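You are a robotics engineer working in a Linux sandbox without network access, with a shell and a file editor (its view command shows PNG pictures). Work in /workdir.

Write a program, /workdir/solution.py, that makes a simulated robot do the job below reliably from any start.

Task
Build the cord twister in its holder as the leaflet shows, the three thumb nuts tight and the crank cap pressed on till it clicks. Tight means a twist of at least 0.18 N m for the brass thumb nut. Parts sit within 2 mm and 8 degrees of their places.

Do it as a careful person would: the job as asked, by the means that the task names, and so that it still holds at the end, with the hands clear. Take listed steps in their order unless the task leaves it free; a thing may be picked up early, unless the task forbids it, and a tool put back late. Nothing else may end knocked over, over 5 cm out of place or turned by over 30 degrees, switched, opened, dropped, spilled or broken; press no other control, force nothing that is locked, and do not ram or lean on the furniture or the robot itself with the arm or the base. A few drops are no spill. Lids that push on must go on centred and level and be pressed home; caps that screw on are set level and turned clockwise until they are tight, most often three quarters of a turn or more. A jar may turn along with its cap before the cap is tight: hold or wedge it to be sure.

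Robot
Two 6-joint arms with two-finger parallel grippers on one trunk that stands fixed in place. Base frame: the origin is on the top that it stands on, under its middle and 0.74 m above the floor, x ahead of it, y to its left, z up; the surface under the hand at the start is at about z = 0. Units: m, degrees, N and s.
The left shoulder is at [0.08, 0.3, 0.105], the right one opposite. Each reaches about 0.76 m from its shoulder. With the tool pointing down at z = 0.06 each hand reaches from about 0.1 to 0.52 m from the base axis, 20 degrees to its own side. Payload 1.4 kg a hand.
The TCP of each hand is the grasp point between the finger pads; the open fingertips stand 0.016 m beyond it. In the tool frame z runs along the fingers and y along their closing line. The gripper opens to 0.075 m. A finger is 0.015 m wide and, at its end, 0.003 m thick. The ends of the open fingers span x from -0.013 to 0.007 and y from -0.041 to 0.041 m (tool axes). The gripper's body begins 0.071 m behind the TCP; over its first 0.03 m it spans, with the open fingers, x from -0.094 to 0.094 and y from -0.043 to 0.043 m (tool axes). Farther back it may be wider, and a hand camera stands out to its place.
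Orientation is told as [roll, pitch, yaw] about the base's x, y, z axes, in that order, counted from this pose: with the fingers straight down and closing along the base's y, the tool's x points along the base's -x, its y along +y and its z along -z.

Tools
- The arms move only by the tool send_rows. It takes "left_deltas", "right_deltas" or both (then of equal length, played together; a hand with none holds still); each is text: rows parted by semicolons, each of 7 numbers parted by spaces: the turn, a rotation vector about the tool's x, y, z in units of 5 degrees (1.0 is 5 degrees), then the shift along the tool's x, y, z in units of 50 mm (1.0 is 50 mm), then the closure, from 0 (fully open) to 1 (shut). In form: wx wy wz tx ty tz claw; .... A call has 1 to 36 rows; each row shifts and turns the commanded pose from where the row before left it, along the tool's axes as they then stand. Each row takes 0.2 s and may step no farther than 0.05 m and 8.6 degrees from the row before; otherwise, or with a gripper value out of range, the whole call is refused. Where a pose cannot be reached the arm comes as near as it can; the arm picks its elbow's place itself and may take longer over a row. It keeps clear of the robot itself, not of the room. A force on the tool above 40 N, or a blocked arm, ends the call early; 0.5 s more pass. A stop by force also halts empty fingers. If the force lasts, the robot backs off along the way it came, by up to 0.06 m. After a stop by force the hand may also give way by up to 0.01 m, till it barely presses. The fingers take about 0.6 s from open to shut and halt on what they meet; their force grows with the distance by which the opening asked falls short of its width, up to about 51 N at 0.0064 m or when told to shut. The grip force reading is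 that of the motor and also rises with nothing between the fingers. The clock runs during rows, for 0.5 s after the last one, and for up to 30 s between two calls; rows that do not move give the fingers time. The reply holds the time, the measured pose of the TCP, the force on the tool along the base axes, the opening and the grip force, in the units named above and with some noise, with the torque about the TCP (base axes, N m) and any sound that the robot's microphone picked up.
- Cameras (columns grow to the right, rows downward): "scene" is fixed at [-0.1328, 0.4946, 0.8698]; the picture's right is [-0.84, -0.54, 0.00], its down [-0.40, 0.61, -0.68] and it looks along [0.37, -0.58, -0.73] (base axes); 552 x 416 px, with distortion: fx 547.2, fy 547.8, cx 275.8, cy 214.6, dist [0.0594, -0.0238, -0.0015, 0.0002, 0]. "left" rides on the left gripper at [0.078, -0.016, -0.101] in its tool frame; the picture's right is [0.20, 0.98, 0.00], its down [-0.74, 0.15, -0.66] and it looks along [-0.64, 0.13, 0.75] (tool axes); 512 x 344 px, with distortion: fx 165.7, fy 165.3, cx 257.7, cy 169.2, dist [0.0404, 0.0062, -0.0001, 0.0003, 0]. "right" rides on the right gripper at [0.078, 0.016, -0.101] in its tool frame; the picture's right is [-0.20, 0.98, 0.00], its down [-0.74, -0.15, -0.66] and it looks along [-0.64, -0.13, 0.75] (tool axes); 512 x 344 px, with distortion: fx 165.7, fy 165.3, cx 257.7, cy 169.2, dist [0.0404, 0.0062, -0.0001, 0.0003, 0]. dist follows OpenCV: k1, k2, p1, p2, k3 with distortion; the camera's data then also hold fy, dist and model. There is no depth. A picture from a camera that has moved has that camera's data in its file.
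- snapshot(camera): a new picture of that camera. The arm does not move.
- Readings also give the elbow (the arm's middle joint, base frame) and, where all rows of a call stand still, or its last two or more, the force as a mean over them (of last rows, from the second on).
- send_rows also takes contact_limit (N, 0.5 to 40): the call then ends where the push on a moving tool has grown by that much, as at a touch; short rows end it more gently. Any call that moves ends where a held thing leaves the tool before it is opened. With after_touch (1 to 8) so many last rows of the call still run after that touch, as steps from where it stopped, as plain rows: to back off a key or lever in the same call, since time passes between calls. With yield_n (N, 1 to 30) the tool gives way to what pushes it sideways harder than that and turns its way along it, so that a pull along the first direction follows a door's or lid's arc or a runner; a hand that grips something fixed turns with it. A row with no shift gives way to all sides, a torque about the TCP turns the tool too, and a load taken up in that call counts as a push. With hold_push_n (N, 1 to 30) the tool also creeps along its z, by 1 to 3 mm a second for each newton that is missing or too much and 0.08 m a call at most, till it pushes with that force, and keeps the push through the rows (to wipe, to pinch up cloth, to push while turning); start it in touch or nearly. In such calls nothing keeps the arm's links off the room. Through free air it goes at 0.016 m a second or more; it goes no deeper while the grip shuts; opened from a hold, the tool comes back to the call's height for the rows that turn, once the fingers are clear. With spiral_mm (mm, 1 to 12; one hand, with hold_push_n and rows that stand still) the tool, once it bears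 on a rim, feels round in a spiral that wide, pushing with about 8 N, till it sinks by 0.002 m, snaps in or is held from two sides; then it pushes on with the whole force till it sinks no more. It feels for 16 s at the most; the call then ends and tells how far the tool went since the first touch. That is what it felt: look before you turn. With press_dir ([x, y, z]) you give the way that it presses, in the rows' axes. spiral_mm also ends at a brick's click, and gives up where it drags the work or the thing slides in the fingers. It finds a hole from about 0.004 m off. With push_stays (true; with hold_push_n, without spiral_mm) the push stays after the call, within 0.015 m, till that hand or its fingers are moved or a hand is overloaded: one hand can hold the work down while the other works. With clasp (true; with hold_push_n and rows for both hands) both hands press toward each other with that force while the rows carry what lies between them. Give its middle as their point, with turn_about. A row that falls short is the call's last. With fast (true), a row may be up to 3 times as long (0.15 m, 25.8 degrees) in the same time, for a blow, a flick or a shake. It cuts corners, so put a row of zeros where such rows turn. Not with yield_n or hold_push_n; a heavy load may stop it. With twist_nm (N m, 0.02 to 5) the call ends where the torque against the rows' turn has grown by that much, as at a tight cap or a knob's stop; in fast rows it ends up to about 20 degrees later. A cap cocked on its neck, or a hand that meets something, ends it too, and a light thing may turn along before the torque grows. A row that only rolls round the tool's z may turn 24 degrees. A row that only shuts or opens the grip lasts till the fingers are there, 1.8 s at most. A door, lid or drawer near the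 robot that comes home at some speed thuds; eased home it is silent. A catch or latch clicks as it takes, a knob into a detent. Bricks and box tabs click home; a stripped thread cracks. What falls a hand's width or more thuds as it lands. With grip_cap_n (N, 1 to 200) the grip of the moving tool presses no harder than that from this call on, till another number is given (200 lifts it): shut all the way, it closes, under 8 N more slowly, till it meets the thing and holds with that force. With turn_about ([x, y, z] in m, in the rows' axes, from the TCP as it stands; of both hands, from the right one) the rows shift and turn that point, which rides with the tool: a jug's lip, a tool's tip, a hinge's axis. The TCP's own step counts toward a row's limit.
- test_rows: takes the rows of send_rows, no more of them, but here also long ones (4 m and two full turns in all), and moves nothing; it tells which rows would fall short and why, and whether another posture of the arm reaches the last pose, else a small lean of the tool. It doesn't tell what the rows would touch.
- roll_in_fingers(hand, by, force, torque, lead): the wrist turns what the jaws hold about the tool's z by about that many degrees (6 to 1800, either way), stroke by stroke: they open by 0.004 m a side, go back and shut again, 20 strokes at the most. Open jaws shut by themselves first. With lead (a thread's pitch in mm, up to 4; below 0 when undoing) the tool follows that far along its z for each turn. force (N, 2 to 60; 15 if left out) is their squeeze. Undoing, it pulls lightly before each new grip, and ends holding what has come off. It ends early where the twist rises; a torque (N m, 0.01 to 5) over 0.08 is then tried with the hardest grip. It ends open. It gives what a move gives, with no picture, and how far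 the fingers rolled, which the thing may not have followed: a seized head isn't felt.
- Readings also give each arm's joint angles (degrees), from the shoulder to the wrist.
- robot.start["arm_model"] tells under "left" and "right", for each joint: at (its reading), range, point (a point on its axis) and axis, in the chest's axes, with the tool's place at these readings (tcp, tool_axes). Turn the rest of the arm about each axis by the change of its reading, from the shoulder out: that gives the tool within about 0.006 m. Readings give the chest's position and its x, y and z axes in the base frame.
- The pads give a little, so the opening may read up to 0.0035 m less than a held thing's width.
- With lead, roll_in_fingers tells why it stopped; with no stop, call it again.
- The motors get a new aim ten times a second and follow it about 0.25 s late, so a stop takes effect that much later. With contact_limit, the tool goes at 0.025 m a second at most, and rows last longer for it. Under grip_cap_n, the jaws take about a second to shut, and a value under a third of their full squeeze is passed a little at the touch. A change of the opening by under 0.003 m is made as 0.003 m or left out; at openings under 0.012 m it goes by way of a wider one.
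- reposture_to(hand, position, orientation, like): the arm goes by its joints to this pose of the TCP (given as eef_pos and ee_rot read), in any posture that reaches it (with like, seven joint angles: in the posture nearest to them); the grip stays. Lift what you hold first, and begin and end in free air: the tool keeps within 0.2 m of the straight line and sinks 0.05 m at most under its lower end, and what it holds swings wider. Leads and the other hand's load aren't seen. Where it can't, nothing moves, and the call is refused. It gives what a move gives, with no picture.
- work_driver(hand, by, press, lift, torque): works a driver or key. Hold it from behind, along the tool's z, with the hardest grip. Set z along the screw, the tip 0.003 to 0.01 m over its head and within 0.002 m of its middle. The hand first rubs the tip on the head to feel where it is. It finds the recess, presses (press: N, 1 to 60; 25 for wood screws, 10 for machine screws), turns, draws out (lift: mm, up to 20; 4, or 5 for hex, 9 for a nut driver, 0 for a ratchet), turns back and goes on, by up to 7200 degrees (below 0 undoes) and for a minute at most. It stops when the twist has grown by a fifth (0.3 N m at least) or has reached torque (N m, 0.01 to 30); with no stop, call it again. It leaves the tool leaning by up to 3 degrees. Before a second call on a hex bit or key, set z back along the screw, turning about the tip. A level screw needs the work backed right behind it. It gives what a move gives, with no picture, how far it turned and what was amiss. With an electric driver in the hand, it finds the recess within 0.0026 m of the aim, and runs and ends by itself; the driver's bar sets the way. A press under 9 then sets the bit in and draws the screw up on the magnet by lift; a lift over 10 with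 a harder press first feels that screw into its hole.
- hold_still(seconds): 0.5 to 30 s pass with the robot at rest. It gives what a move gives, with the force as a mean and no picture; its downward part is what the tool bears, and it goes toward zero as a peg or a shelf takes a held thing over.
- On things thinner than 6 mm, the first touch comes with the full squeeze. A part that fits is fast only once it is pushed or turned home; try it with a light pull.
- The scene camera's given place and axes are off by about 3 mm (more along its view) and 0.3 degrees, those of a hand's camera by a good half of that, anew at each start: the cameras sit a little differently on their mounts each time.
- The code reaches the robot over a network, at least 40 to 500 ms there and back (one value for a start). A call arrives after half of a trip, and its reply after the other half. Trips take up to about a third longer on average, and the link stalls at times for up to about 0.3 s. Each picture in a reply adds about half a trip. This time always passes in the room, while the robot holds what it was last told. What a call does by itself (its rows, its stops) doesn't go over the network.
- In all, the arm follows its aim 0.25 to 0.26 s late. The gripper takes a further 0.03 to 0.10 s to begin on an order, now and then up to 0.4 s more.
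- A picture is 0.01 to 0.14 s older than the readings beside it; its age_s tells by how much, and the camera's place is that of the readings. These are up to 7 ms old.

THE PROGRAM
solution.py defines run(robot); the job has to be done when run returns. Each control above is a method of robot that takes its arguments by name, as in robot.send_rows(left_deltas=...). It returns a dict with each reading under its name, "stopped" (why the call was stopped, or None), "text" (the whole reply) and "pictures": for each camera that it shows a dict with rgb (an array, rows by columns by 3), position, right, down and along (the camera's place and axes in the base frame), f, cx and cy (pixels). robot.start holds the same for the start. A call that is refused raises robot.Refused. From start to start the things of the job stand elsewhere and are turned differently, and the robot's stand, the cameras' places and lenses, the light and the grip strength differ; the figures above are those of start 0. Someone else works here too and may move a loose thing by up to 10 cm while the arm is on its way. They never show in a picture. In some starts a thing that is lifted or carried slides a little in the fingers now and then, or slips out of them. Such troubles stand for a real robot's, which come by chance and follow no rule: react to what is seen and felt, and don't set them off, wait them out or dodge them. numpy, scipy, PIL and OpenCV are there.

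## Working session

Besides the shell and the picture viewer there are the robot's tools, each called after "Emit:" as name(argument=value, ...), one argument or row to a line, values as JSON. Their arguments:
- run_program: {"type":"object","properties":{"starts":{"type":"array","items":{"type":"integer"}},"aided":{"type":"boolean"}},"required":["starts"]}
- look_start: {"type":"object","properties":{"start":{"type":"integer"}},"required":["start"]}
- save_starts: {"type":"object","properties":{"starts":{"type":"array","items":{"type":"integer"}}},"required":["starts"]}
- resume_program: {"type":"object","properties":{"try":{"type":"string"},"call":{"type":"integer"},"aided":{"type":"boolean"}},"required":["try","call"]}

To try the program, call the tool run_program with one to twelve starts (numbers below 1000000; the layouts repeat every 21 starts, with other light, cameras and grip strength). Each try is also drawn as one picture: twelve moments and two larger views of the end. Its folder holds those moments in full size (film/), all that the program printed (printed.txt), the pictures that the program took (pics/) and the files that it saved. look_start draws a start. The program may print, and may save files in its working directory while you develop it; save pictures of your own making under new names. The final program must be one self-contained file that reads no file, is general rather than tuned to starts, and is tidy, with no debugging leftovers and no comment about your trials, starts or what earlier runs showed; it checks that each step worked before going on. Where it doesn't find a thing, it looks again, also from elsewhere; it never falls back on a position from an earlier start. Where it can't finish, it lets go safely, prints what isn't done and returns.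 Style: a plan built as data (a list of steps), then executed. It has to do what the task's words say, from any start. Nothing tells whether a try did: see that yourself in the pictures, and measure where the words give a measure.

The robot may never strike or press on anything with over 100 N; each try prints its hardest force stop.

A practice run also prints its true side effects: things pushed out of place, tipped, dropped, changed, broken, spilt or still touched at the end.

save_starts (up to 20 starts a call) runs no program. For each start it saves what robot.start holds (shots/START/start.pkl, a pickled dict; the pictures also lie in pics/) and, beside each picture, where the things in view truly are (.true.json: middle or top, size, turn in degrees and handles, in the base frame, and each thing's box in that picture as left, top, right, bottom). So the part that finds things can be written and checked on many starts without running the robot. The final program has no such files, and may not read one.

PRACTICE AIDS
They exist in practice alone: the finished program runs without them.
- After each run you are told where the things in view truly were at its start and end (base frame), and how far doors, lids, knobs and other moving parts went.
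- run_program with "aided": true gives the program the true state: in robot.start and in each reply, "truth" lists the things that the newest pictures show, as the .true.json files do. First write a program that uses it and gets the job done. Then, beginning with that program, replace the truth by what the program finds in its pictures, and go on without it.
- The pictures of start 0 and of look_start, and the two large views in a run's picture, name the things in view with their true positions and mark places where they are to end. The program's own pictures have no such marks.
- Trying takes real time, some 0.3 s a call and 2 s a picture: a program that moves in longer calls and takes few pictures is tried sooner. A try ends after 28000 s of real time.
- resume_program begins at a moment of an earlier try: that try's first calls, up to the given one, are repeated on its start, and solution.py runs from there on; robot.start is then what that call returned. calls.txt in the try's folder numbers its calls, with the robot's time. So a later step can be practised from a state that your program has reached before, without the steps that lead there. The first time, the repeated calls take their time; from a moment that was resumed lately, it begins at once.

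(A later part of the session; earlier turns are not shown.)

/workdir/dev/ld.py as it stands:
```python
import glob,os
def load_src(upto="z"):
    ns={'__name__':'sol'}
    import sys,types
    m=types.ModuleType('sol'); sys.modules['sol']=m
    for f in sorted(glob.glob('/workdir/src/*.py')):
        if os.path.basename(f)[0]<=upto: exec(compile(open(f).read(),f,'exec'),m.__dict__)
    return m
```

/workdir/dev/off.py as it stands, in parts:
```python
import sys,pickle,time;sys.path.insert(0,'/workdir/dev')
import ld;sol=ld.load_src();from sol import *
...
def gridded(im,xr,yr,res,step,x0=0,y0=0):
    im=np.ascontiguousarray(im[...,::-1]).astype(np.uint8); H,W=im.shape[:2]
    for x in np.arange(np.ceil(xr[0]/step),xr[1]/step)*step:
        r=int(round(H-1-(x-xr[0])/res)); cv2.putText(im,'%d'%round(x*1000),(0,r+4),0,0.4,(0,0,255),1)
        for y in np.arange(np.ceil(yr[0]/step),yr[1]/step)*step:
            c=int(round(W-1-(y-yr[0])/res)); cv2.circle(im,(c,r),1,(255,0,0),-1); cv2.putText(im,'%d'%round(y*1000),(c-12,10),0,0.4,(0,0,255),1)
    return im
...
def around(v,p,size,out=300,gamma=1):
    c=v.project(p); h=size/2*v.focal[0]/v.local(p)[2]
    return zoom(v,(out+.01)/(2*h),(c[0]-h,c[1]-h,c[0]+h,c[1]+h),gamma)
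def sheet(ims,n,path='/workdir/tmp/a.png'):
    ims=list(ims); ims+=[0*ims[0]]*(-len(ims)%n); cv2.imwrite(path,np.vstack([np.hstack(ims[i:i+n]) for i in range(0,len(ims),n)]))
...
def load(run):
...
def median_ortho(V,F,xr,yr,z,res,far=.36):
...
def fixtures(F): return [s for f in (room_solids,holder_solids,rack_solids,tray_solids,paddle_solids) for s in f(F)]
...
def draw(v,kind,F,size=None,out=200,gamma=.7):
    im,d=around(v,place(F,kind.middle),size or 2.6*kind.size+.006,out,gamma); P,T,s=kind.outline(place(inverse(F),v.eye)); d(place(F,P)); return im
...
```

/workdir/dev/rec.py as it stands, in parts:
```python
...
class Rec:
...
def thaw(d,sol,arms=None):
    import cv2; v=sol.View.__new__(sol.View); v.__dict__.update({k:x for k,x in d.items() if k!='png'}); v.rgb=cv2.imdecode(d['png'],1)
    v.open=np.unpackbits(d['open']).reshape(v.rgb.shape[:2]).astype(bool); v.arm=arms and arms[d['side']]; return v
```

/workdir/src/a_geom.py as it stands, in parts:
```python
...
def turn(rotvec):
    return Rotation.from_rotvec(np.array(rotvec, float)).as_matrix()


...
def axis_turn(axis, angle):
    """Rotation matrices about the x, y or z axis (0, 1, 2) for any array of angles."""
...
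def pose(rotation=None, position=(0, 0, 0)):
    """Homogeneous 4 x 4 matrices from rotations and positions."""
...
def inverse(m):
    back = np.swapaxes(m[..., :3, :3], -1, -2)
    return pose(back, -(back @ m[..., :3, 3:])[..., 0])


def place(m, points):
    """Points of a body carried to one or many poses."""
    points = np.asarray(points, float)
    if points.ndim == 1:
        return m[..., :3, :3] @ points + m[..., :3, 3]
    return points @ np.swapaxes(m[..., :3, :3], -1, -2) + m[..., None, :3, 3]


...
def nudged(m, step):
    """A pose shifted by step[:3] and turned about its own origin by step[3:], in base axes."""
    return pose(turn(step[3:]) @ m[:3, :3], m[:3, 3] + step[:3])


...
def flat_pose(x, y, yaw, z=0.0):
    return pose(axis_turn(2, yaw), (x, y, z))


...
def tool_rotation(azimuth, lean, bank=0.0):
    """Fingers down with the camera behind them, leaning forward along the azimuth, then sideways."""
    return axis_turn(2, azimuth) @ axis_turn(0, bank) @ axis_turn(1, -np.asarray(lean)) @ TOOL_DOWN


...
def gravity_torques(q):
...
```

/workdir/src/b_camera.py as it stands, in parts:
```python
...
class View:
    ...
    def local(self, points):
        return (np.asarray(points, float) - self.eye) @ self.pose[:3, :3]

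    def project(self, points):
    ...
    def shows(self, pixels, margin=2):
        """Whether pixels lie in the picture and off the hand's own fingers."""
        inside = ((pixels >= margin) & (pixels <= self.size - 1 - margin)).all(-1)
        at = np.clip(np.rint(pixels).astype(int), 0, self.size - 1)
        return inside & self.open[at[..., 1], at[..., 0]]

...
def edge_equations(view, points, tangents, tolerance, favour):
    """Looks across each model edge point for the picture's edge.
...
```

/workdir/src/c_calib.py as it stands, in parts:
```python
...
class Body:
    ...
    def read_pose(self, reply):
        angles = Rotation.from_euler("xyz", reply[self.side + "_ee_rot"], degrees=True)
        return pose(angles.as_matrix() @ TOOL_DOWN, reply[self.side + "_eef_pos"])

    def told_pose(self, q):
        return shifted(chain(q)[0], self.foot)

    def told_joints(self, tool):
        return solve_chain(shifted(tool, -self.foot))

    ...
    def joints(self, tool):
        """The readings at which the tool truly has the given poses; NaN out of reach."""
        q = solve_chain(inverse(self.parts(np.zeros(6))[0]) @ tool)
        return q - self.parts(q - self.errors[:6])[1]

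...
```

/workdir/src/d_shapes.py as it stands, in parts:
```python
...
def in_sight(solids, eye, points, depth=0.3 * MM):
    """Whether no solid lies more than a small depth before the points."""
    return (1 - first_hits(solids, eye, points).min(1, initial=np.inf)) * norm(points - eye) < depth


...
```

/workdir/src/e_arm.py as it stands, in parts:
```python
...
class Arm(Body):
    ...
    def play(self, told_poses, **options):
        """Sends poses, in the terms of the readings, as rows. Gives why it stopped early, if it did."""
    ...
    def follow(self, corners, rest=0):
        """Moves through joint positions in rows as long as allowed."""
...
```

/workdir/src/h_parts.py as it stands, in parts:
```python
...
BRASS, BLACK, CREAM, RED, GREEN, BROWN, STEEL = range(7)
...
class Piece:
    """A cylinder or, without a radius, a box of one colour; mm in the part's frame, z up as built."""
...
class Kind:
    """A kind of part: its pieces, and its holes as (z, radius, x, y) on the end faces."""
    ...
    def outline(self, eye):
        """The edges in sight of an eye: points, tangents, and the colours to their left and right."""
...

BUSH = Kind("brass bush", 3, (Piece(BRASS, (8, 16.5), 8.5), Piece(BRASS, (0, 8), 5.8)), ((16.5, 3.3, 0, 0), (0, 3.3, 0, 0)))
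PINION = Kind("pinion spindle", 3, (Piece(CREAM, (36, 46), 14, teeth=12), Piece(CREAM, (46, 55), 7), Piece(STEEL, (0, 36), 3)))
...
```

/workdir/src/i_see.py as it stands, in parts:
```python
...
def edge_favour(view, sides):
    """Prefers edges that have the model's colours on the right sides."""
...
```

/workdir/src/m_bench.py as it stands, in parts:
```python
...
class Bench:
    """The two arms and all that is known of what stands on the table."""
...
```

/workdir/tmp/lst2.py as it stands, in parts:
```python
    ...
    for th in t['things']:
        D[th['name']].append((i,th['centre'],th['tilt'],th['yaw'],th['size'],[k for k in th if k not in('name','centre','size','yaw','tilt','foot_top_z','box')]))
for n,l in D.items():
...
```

```bash
cd /workdir; export OMP_NUM_THREADS=1 OPENBLAS_NUM_THREADS=1; cat >> dev/off.py <<'E'
def cases(name):
    L=pickle.load(open('/workdir/tmp/close_%s.pkl'%name,'rb'))
    for e in L:
        for k in('close','far'): e[k]=[thaw(d,sol) for d in e[k]]
        e['S']=np.array(fixtures(e['paddle']))
    return L
def truth_frame(kind,t,M):
    R=axis_turn(2,np.radians(t['yaw']))@axis_turn(0,np.radians(t['tilt'])); P=kind.points; c=(P.min(0)+P.max(0))/2
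    return M@pose(R,np.array(t['centre'])-R@c)
E
cat > tmp/c2.py <<'E'
import sys;sys.path.insert(0,'dev')
from off import *
ims=[]
for name,kind in(('cover',COVER),('crank',CRANK),('gear',DRIVE),('spindle',PINION)):
    L=[e for e in cases(name) if e['t']['tilt'] in(0,90)]
    for e in L[1:3]:
        F=truth_frame(kind,e['t'],e['M'])
        for v in e['close'][1:3]:
            ims.append(draw(v,kind,F,size=2.2*kind.size,out=380))
sheet(ims,4)
E
python tmp/c2.py
```

```text
(no output)
```

View /workdir/tmp/a.png

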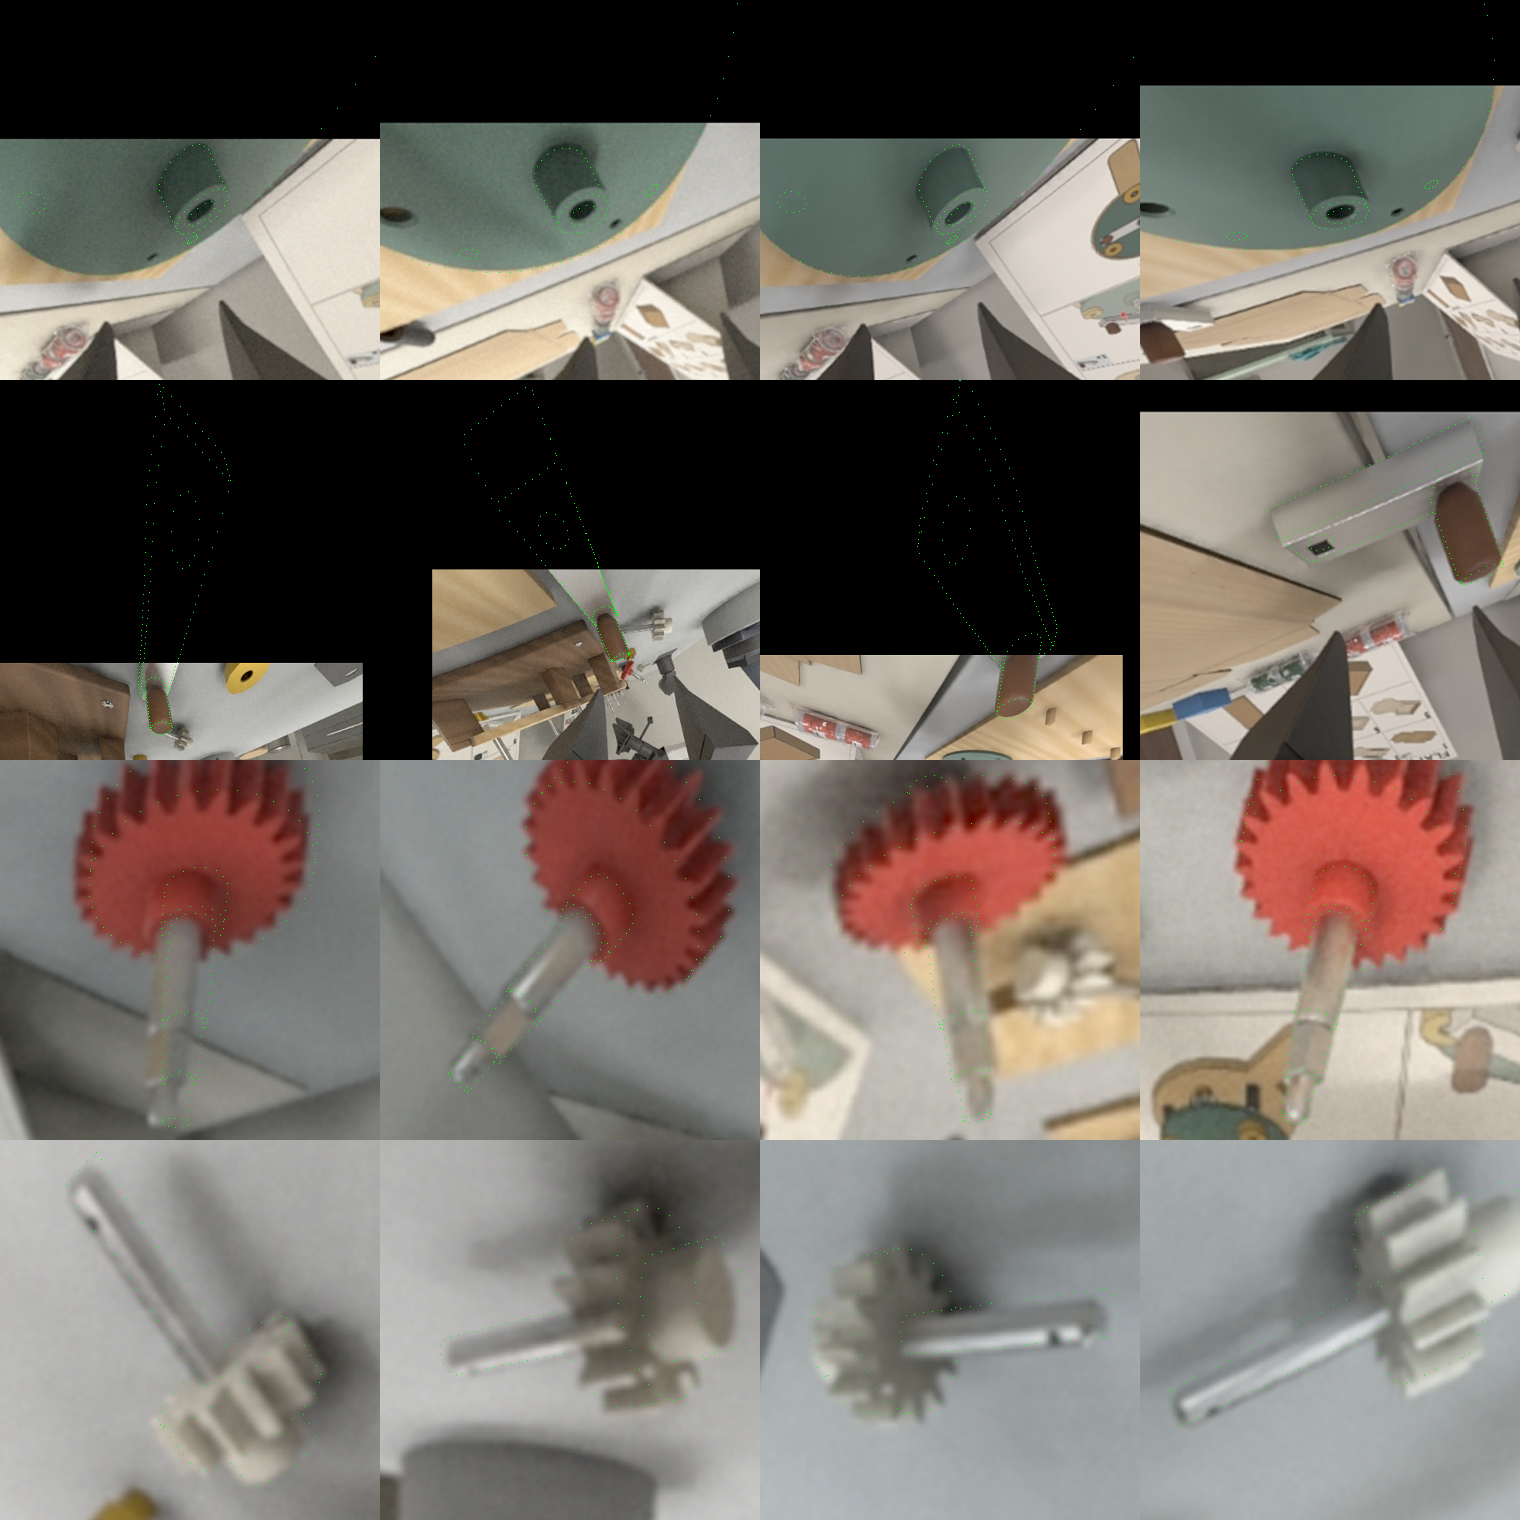

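```bash
cd /workdir; export OMP_NUM_THREADS=1 OPENBLAS_NUM_THREADS=1; cat > dev/dims.py <<'E'
import sys;sys.path.insert(0,'/workdir/dev')
from off import *
def fit_dims(build,x,L,frames,fixed=(),tols=(2,1.5,1,.8,.6,.5,.5,.4),far=True):
    "build(x)->Kind ; derivative by nearest-feature displacement"
    x=np.array(x,float); n=len(x); x0=x.copy()
    for tol in tols:
        K=build(x); Ks=[build(x+np.eye(n)[j]*.02) for j in range(n)]
        H=np.zeros((n+6*len(L),)*2); g=np.zeros(len(H)); sups=[]
        H[:n,:n]=np.diag([1e4 if j in fixed else .3 for j in range(n)]); g[:n]=H[:n,:n]@(x0-x)
        for k,(e,F) in enumerate(zip(L,frames)):
            s=slice(n+6*k,n+6*k+6); H[s,s]+=np.diag(np.repeat([3*MM,8*DEG],3)**-2.)
            for v in e['close']+(e['far'][:2] if far else []):
                eye=place(inverse(F),v.eye); P,T,sd=K.outline(eye); W=place(F,P)
                ok=v.shows(v.project(W))&in_sight(e['S'],v.eye,W,1.5*MM)&(v.local(W)[:,2]>.03)
                if ok.sum()<6: continue
                P,T,sd,W=P[ok],T[ok],sd[ok],W[ok]
                rows,m,sup=edge_equations(v,W,T@F[:3,:3].T,tol,edge_favour(v,sd)); sups.append(sup)
                A=np.zeros((len(m),len(H))); A[:,s]=np.c_[rows,np.cross(W-F[:3,3],rows)]
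                for j,K2 in enumerate(Ks):
                    P2=K2.outline(eye)[0]; d,i=spatial.cKDTree(P2).query(P); D=(P2[i]-P)*(d<.05*MM)[:,None]/.02
                    A[:,j]=dot(rows,D@F[:3,:3].T)
                H+=A.T@A; g+=A.T@m
        d=np.linalg.solve(H,g); x+=d[:n]; frames=[nudged(F,d[n+6*k:n+6*k+6]) for k,F in enumerate(frames)]
    return x,np.sqrt(np.diag(np.linalg.inv(H)))[:n],frames,np.concatenate(sups).mean()
def rep(name,x,s,frames,L,sup):
    print(name,'x',x,'\n   sd',s,'sup %.2f'%sup,'\n   z0-foot',np.array([F[2,3]/MM-e['t']['foot_top_z'][0]*1000 for F,e in zip(frames,L)]).round(1),'tilt',np.array([np.degrees(np.arccos(F[2,2])) for F in frames]).round(1))
E
cat > tmp/c3.py <<'E'
import sys;sys.path.insert(0,'dev')
from dims import *
which=sys.argv[1:]
def go(name,kind,build,x,tilts=(0,),fixed=(),turn_=0):
    if name not in which: return
    L=[e for e in cases(name) if e['t']['tilt'] in tilts][:8]
    frames=[truth_frame(build(np.array(x,float)),e['t'],e['M'])@flat_pose(0,0,turn_*DEG) for e in L]
    x,s,frames,sup=fit_dims(build,x,L,frames,fixed); rep(name,x,s,frames,L,sup); K=build(x)
    pickle.dump((x,frames),open('tmp/dims_%s.pkl'%name,'wb'))
    sheet([draw(v,K,F,size=2.2*K.size,out=300) for e,F in list(zip(L,frames))[:5] for v in e['close'][:3]],5,'tmp/d_%s.png'%name)
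go('bush',BUSH,lambda x:Kind('b',3,(Piece(BRASS,(x[0],x[1]),x[2]),Piece(BRASS,(0,x[0]),x[3])),((x[1],x[4],0,0),)),[8,16.5,8.5,5.8,3.3])
go('spacer',SPACER,lambda x:Kind('b',3,(Piece(BLACK,(0,x[0]),x[1]),),((x[0],x[2],0,0),)),[28,7,3.5])
go('nut',NUT,lambda x:Kind('b',3,(Piece(BRASS,(0,x[0]),x[1]),),((x[0],x[2],0,0),)),[14,12.8,3.3])
go('cap',CAP,lambda x:Kind('b',3,(Piece(BLACK,(0,x[0]),x[1]),)),[13.5,8])
go('cover',COVER,lambda x:Kind('b',1,(Piece(GREEN,(0,x[0]),x[1]),Piece(GREEN,(x[0],x[2]),x[3])),((x[2],x[4],0,0),*((x[0],x[5],*(at*x[6]/52)) for at in STUDS))),[4,64,19,10,5.3,3.5,52],turn_=60)
go('gear',DRIVE,lambda x:Kind('b',1,(Piece(RED,(x[0],x[1]),26,teeth=24),Piece(RED,(x[1],x[2]),x[3]),Piece(RED,(8,x[0]),7),Piece(STEEL,(0,8),4),Piece(STEEL,(x[2],x[4]),x[5]),Piece(STEEL,(x[4],x[6]),x[7]),Piece(STEEL,(x[6],80),x[8]))),[16.5,26.5,35,7,57,5,70,4.2,3])
go('spindle',PINION,lambda x:Kind('b',1,(Piece(CREAM,(x[0],x[1]),x[4],teeth=12),Piece(CREAM,(x[1],x[2]),x[3]),Piece(STEEL,(0,x[0]),x[5]))),[36,46,55,7,14,3],tilts=(90,))
go('crank',CRANK,lambda x:Kind('b',1,(Piece(BROWN,(x[0],x[1]),x[2],(x[3],x[3])),Piece(STEEL,(0,x[0]),x=(x[4],x[5]),y=(-x[6],x[6]))),((x[0],x[7],0,0),)),[10,40,7,47,-9,56,9,4])
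E
(python tmp/c3.py bush spacer nut cap crank > tmp/o1.txt 2>&1 &) ; python tmp/c3.py cover gear spindle; sleep 5; cat tmp/o1.txt
```

```text
cover x [ 0.16 63.93 14.08 10.75  5.17 12.12 52.11] 
   sd [0.06 0.02 0.06 0.02 0.03 0.36 0.38] sup 0.44 
   z0-foot [4.7 3.7 3.9 3.8 3.8 4.8 5.3 5.3] tilt [0.1 0.1 0.4 0.1 0.9 0.4 0.2 0.3]
gear x [17.13 26.26 36.22  7.27 59.63  4.86 69.94  4.3   2.84] 
   sd [0.09 0.07 0.09 0.05 0.09 0.02 0.09 0.04 0.03] sup 0.30 
   z0-foot [ 1.5  0.2  0.1 -0.2  0.4 -1.5 -1. ] tilt [0.3 1.4 0.6 1.  0.5 0.7 1.3]
spindle x [35.74 45.23 54.26  6.52 14.88  2.28] 
   sd [0.07 0.07 0.07 0.03 0.03 0.02] sup 0.34 
   z0-foot [20.  13.2 14.6 13.  13.9 13.7 14.3 14.1] tilt [89.4 89.1 89.4 88.6 89.7 89.9 90.2 90.3]
bush x [ 8.47 16.43  8.25  5.53  3.18] 
   sd [0.12 0.1  0.02 0.06 0.03] sup 0.45 
   z0-foot [-0.7  0.2  1.1  0.5 -0.4  0.7 -0.5  0.3] tilt [ 3.8  0.7  0.7 10.6  0.4  1.6  3.3  0.4]
spacer x [27.62  6.77  3.24] 
   sd [0.1  0.02 0.03] sup 0.49 
   z0-foot [ 0.1 -0.7 -0.4  0.1  1.4  3.4  1.   0.5] tilt [1.2 0.3 0.5 0.2 0.6 1.2 0.5 1.5]
nut x [10.08 12.64  3.21] 
   sd [0.1  0.05 0.05] sup 0.43 
   z0-foot [3.3 5.6 4.4] tilt [ 0.2 11.8  1.2]
cap x [11.57  7.89] 
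   sd [0.09 0.02] sup 0.45 
   z0-foot [0.4 2.5 1.9 0.1 0.4 1.5 0.4] tilt [ 2.9  9.  10.6  0.3  0.3  0.5  1.1]
crank x [12.01 38.67  7.57 47.2  -8.88 55.62  8.78  3.74] 
   sd [0.07 0.09 0.02 0.07 0.06 0.07 0.02 0.03] sup 0.32 
   z0-foot [-1.1 -0.7 -0.3 -1.   0.6  0.1  0.7 -0.5] tilt [0.9 1.  0.7 0.5 0.5 0.5 1.6 0.2]
```

```bash
cd /workdir; export OMP_NUM_THREADS=1 OPENBLAS_NUM_THREADS=1; cat > tmp/c4.py <<'E'
import sys;sys.path.insert(0,'dev')
from off import *
ims=[]
for name,kind in(('nut',NUT),('cap',CAP),('bush',BUSH)):
    L=[e for e in cases(name)]
    L=sorted(L,key=lambda e:-e['t']['tilt'])
    for e in L[:2]+L[-2:]:
        for v in e['close'][:3]:
            ims.append(around(v,e['at'],.045,250,.7)[0])
sheet(ims,6)
E
python tmp/c4.py
```

```text
(no output)
```

View /workdir/tmp/a.png

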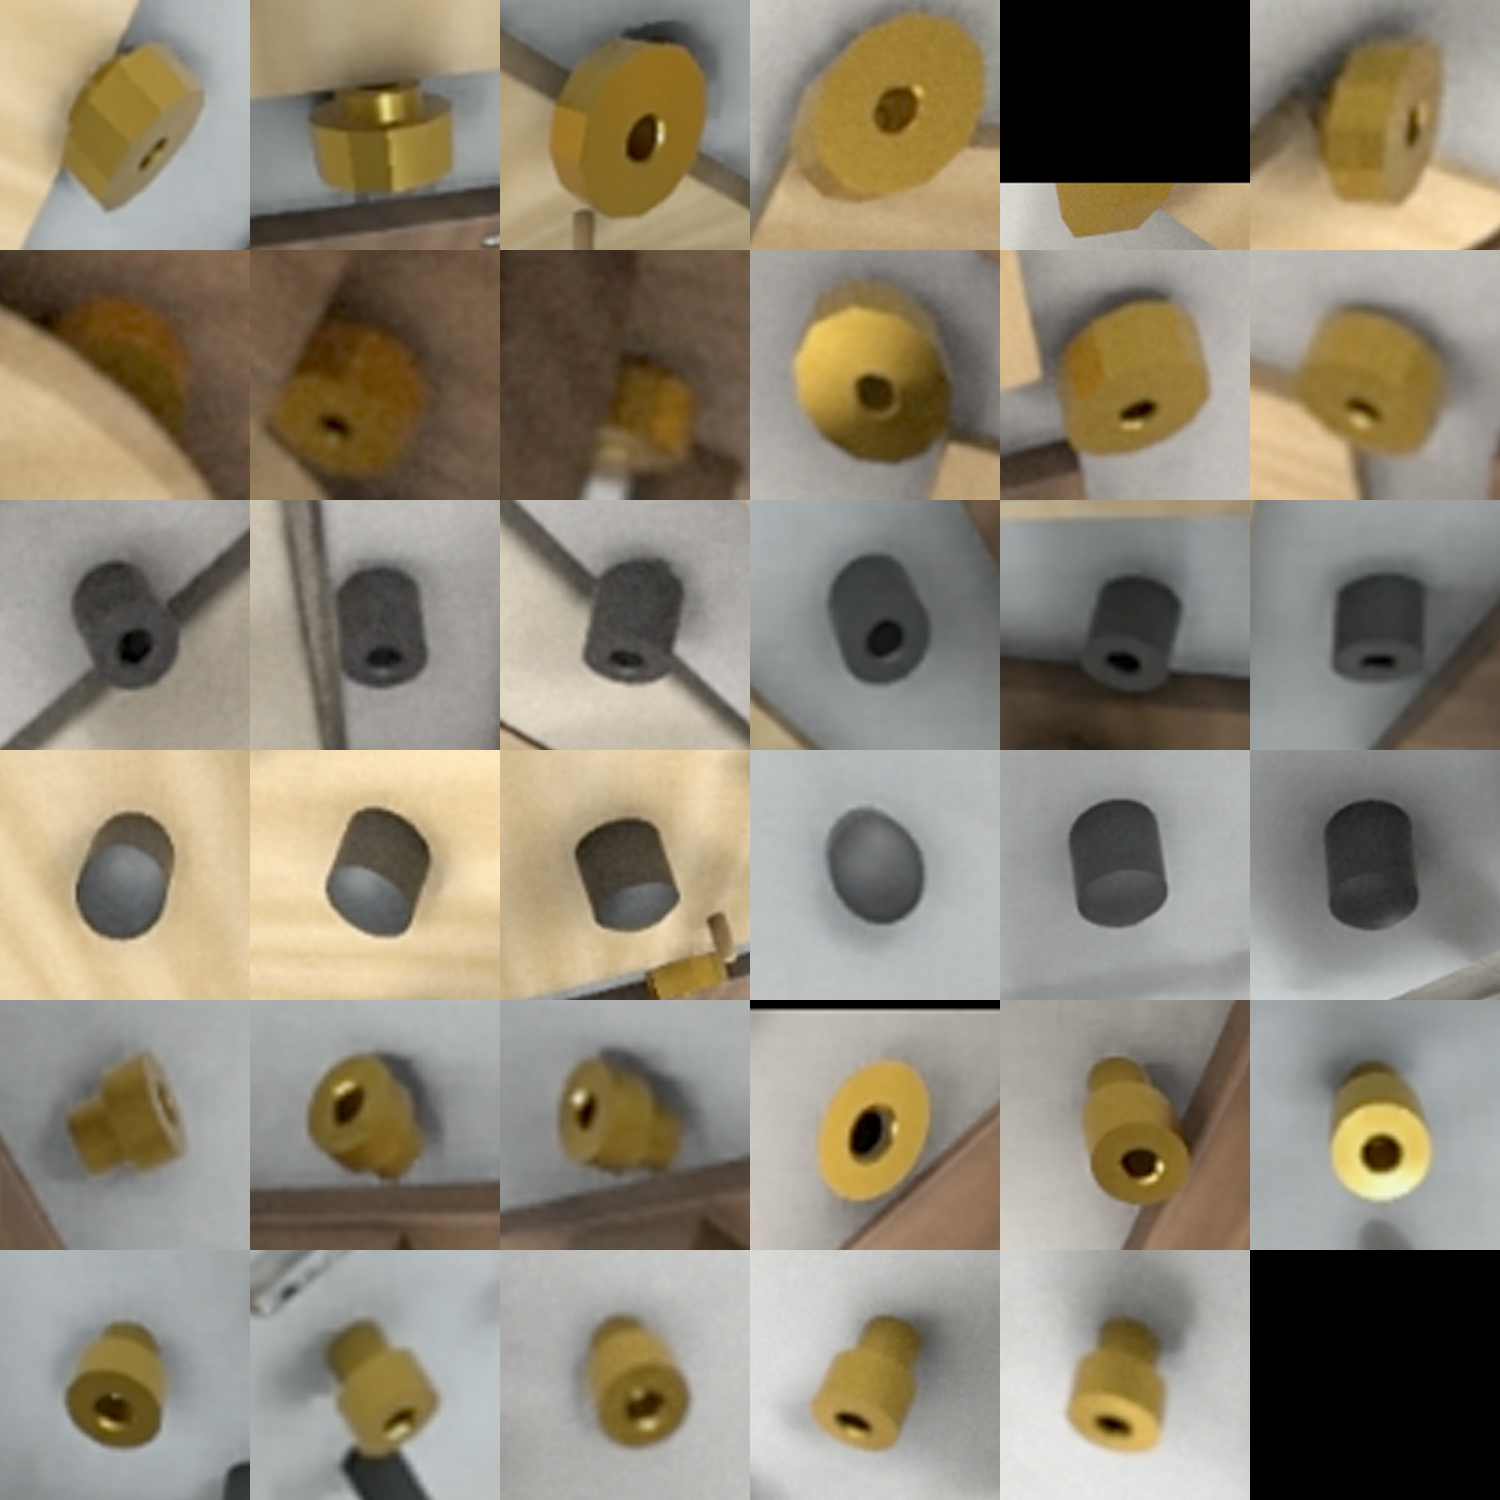

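```bash
cd /workdir; export OMP_NUM_THREADS=1 OPENBLAS_NUM_THREADS=1; cat > tmp/c5.py <<'E'
import sys;sys.path.insert(0,'dev')
from off import *
ims=[]
L=[e for e in cases('cover') if e['t']['tilt']==0]
for e in L[:4]:
    F=truth_frame(COVER,e['t'],e['M']); ims.append(gridded(median_ortho(e['close']+e['far'],F,(-.075,.075),(-.075,.075),.005,.0004),(-.075,.075),(-.075,.075),.0004,.025)[:375,:375])
L=[e for e in cases('crank') if e['t']['tilt']==0]
for e in L[:4]:
    F=truth_frame(CRANK,e['t'],e['M']); ims.append(gridded(median_ortho(e['close']+e['far'][:1],F,(-.015,.06),(-.0375,.0375),.012,.0002),(-.015,.06),(-.0375,.0375),.0002,.01)[:375,:375])
L=[e for e in cases('gear') if e['t']['tilt']==0]
for e in L[:4]:
    F=truth_frame(DRIVE,e['t'],e['M']); ims.append(gridded(median_ortho(e['close'][:1],F,(-.0375,.0375),(-.0375,.0375),.026,.0002),(-.0375,.0375),(-.0375,.0375),.0002,.01)[:375,:375])
x,Fs=pickle.load(open('tmp/dims_gear.pkl','rb'))
for e,F in list(zip(L,Fs))[:4]:
    v=e['close'][-1]; ims.append(around(v,place(F,(0,0,.062)),.05,375,.8)[0])
sheet(ims,4)
E
python tmp/c5.py
```

```text
(no output)
```

View /workdir/tmp/a.png

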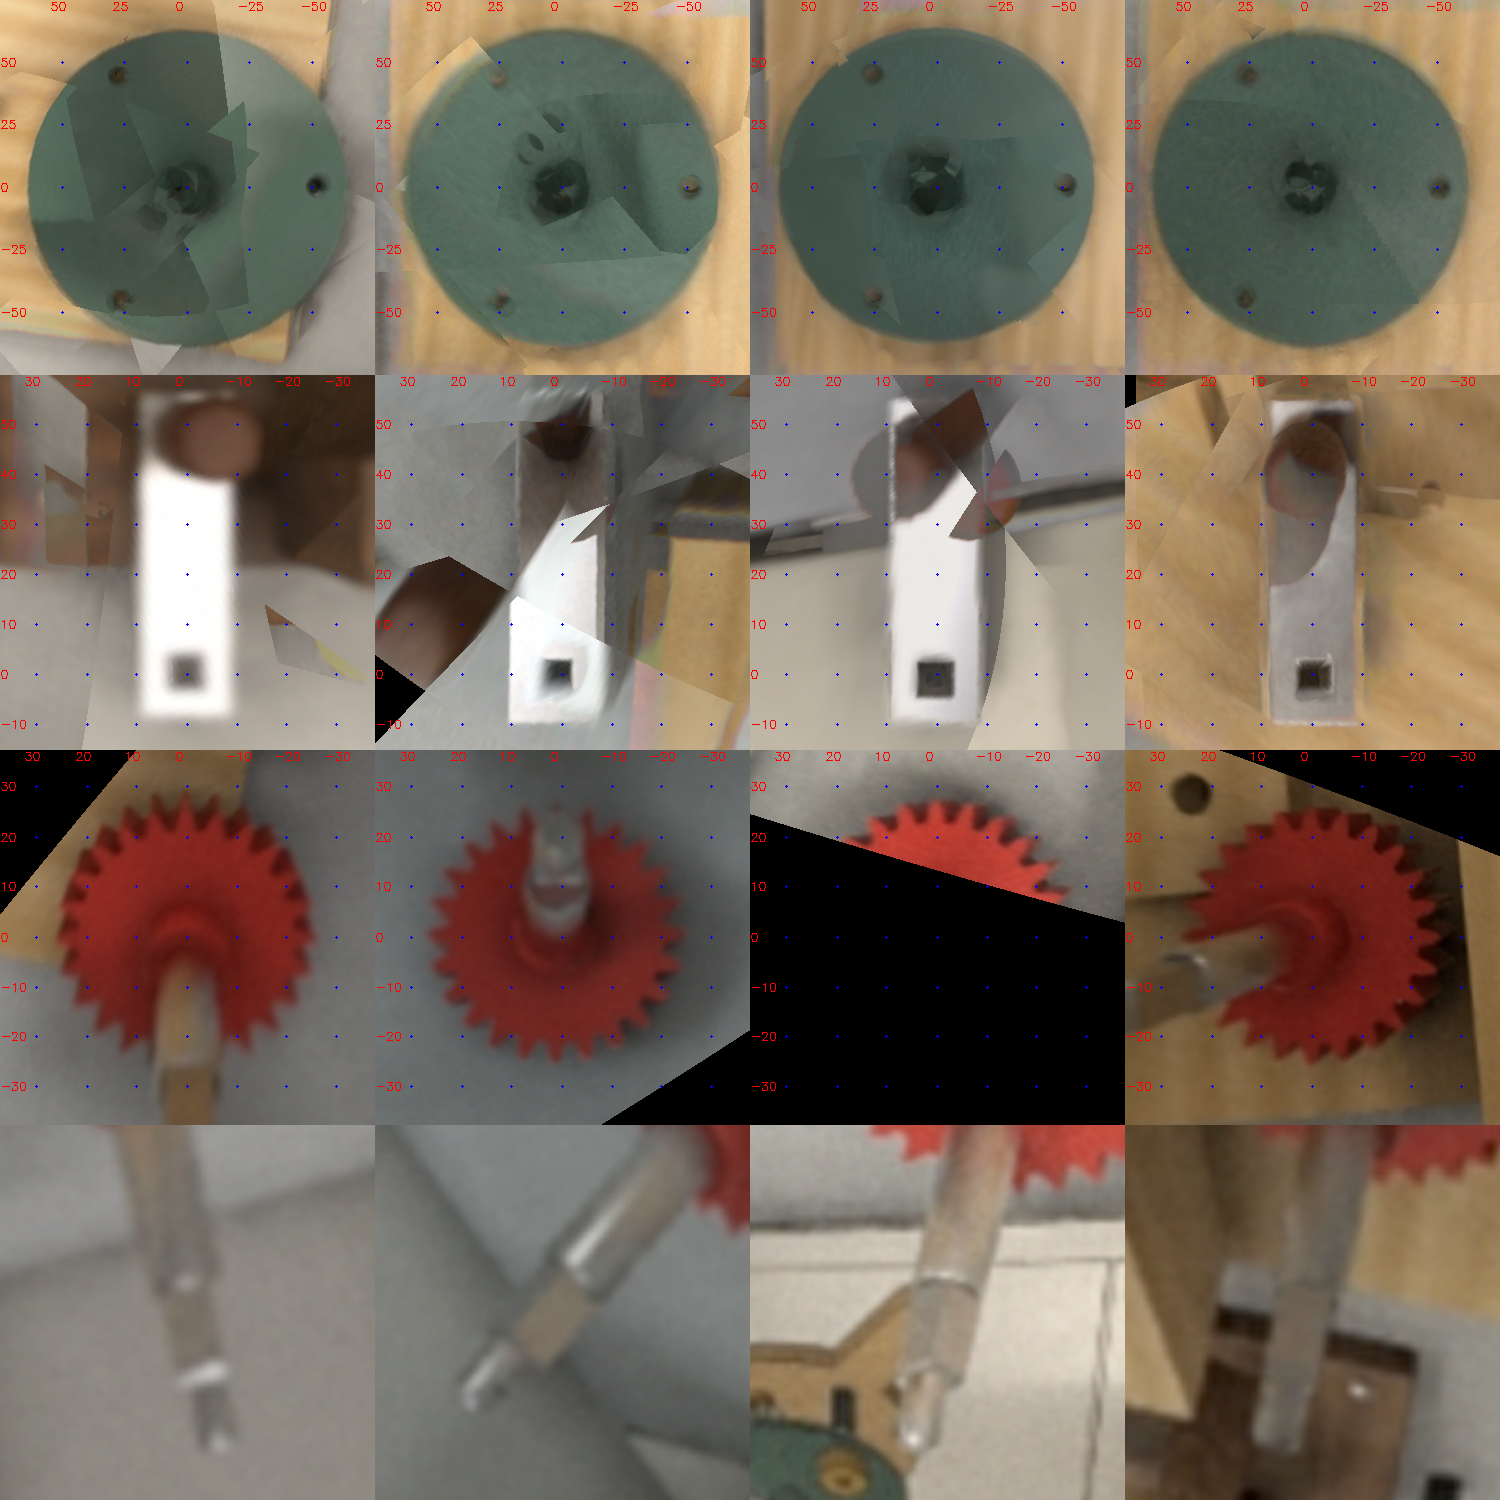

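```bash
cd /workdir; export OMP_NUM_THREADS=1 OPENBLAS_NUM_THREADS=1; python - <<'E'
s=open('src/h_parts.py').read()
i=s.index('BUSH = Kind(')
s=s[:i]+'''BUSH = Kind("brass bush", 3, (Piece(BRASS, (8, 16.5), 8.3), Piece(BRASS, (0, 8), 5.6)), ((16.5, 3.2, 0, 0), (0, 3.2, 0, 0)))
PINION = Kind("pinion spindle", 3, (Piece(CREAM, (36, 45.5), 14, teeth=12), Piece(CREAM, (45.5, 54.7), 6.6), Piece(STEEL, (0, 36), 2.8)))
DRIVE = Kind("drive gear", 1, (Piece(RED, (17, 26.3), 26, teeth=24), Piece(RED, (26.3, 36), 7.3), Piece(RED, (8, 17), 7.3),
                               Piece(STEEL, (0, 8), 4), Piece(STEEL, (36, 59), 4.9), Piece(STEEL, (59, 70), 4.2), Piece(STEEL, (70, 80), 2.9)))
SPACER = Kind("spacer", 3, (Piece(BLACK, (0, 27.8), 6.8),), ((27.8, 3.3, 0, 0), (0, 3.3, 0, 0)), either_way_up=True)
COVER = Kind("gear cover", 1, (Piece(GREEN, (0, 5), 64), Piece(GREEN, (5, 19), 10.8)),
             ((19, 5.2, 0, 0), *((5, 3.4, *at) for at in STUDS)))
NUT = Kind("brass thumb nut", 3, (Piece(BRASS, (4, 14), 12.7), Piece(BRASS, (0, 4), 6.8)), ((14, 3.2, 0, 0), (0, 3.2, 0, 0)))
CRANK = Kind("crank", 1, (Piece(BROWN, (12, 39.5), 7.5, (47, 47)), Piece(STEEL, (0, 12), x=(-9, 55.8), y=(-8.8, 8.8))), ((12, 4, 0, 0),))
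CAP = Kind("crank cap", 1, (Piece(BLACK, (0, 12.3), 7.9),), ((0, 3.1, 0, 0),))
KINDS = (BUSH, PINION, DRIVE, SPACER, COVER, NUT, CRANK, CAP)
'''
open('src/h_parts.py','w').write(s)
E
head -5 runs/008_start2/calls.txt | cut -c1-200; sed -n 66,80p runs/008_start2/calls.txt | cut -c1-160
cat > tmp/k1.py <<'E'
import sys;sys.path.insert(0,'dev')
from off import *
import glob
for run in sorted(glob.glob('runs/008_*'))[:5]:
    b=load(run); A={a.side:a for a in b.arms}; cmd={s:a.read_pose(b.D['start']) for s,a in A.items()}; R={s:[] for s in A}
    for n,name,kw,r in b.D['calls']:
        if name!='send_rows': continue
        for s,a in A.items():
            if s+'_deltas' in kw:
                qs=[a.told_joints(cmd[s])]
                for row in kw[s+'_deltas'].split(';'):
                    x=np.array(row.split(),float); cmd[s]=cmd[s]@pose(turn(x[:3]*5*DEG),x[3:6]*.05); qs.append(a.told_joints(cmd[s]))
                if r['stopped'] or 'out of reach' in r['text']: cmd[s]=a.read_pose(r); continue
                qs=np.array(qs); rest=np.abs(qs[-1]-qs[-2]).max()<1e-4; d=np.diff(qs,axis=0); d=d[np.abs(d).max(1)>1e-4]
                q=a.told_joints(a.read_pose(r))
                if rest and len(d): R[s].append(np.r_[(q-qs[-1])/DEG,gravity_torques(q),np.tanh(d[-2:].sum(0)/DEG/.5),np.array(r[s+'_ft_force'])])
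    for s in A:
        X=np.array(R[s]); o=[]
        for j in range(6):
            M=np.c_[np.ones(len(X)),X[:,6+j],X[:,12+j]]; c=np.linalg.solve(M.T@M+1e-3*np.eye(3),M.T@X[:,j]); o.append('%5.2f %5.2f %5.2f (%.2f)'%(*c,(X[:,j]-M@c).std()))
        print(run[9:],s[0],len(X),' | '.join(o))
E
python tmp/k1.py
```

```text
1 2.7 s send_rows
2 5.3 s send_rows
3 8.7 s send_rows
4 8.8 s snapshot
5 11.3 s send_rows
66 128.9 s send_rows
67 129.1 s snapshot
68 131.6 s send_rows
69 131.7 s snapshot
70 134.7 s send_rows
71 134.8 s snapshot
72 140.0 s send_rows
73 140.1 s snapshot
74 144.4 s send_rows
75 155.8 s send_rows
76 155.8 s snapshot
77 159.8 s send_rows
78 159.9 s snapshot
79 163.3 s send_rows
80 163.4 s snapshot
start10 r 39  0.02  0.00 -0.17 (0.20) |  0.09 -0.02 -0.24 (0.22) |  0.57 -0.08 -0.27 (0.35) | -0.12 -0.22 -0.21 (0.27) |  0.04  0.47 -0.20 (0.14) |  0.07 -0.17 -0.15 (0.22)
start10 l 25 -0.19  0.00 -0.23 (0.17) | -0.12  0.01 -0.40 (0.25) |  1.13 -0.22 -0.27 (0.42) | -0.03  0.22 -0.14 (0.34) | -0.00  0.01 -0.15 (0.13) |  0.29 -1.75 -0.20 (0.31)
start11 r 41  0.05  0.00 -0.17 (0.25) |  0.19 -0.03 -0.34 (0.29) |  0.95 -0.17 -0.37 (0.41) | -0.02  0.26 -0.21 (0.40) |  0.07  0.28 -0.21 (0.14) | -0.08  2.54 -0.19 (0.30)
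start11 l 28 -0.08  0.00 -0.21 (0.22) | -0.13  0.01 -0.24 (0.35) | -1.09  0.20 -0.33 (0.40) |  0.09  0.01 -0.13 (0.35) | -0.09  0.49 -0.16 (0.22) |  0.06 -1.92 -0.18 (0.26)
start12 r 19  0.17  0.00 -0.11 (0.25) | -0.01  0.02 -0.48 (0.28) |  4.01 -0.75 -0.49 (0.41) |  0.02  0.06 -0.06 (0.32) | -0.03  0.61 -0.17 (0.12) | -0.14 -6.11 -0.18 (0.26)
start12 l 16 -0.11  0.00 -0.18 (0.30) | -0.46  0.06 -0.56 (0.53) | -7.23  1.34 -0.39 (0.96) | -0.15  0.44  0.02 (0.58) |  0.09  0.83 -0.20 (0.16) |  0.15 -2.67 -0.19 (0.33)
start13 r 42  0.03  0.00 -0.10 (0.13) |  0.12 -0.01 -0.32 (0.20) |  0.14 -0.02 -0.22 (0.27) | -0.08  0.10 -0.16 (0.19) | -0.03 -0.18 -0.28 (0.11) | -0.04  2.88 -0.17 (0.17)
start13 l 22  0.02  0.00 -0.15 (0.11) |  0.15 -0.03 -0.21 (0.28) | -1.34  0.27 -0.14 (0.49) |  0.04 -0.02 -0.07 (0.32) | -0.06  0.44 -0.24 (0.14) | -0.05  1.92 -0.26 (0.16)
start14 r 36 -0.03  0.00 -0.14 (0.11) |  0.01  0.00 -0.25 (0.19) |  0.32 -0.06 -0.13 (0.22) | -0.01 -0.12 -0.22 (0.18) |  0.04  0.36 -0.23 (0.13) |  0.03  2.05 -0.22 (0.19)
start14 l 25 -0.10  0.00 -0.13 (0.09) | -0.19  0.02 -0.31 (0.20) | -0.02  0.03 -0.21 (0.28) | -0.08  0.09 -0.15 (0.21) | -0.02  0.32 -0.24 (0.11) | -0.02 -0.39 -0.30 (0.19)
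```

```bash
cd /workdir; cat > solution.py <<'E'
import sys;sys.path.insert(0,'/workdir/dev')
from off import *
def run(robot):
    r=Rec(robot); b=Bench(r); a=b.arms[0]; rng=np.random.default_rng(0); L=[]
    for lean in (0,40):
        T=pose(tool_rotation(0.3,lean*DEG),(.36,-.26,.12)); q0=a.joints(T)
        a.follow([a.q-(0,8*DEG,0,0,0,0),q0],rest=1); d=np.radians([.17,.3,.27,.18,.2,.2]); tgt=q0
        for k in range(36):
            size=(.5,1,3)[k%3]
            tgt=a.joints(nudged(a.tool if k%3<2 else T,rng.normal(0,1,6)*np.array([MM]*3+[.3*DEG]*3)*size))
            before=a.q; s=np.sign(tgt-a.q); cmd=tgt+d*s
            n=(1,3)[k//3%2]; c0=a.told_joints(a.command)
            a.play(a.told_pose(np.linspace(c0,cmd,n+1)[1:]))
            q1=a.q; a.play([a.command]); 
            L.append((lean,n,before,tgt,cmd,q1,a.q,a.force))
    pickle.dump(L,open('L.pkl','wb'))
E
```

```text
(no output)
```

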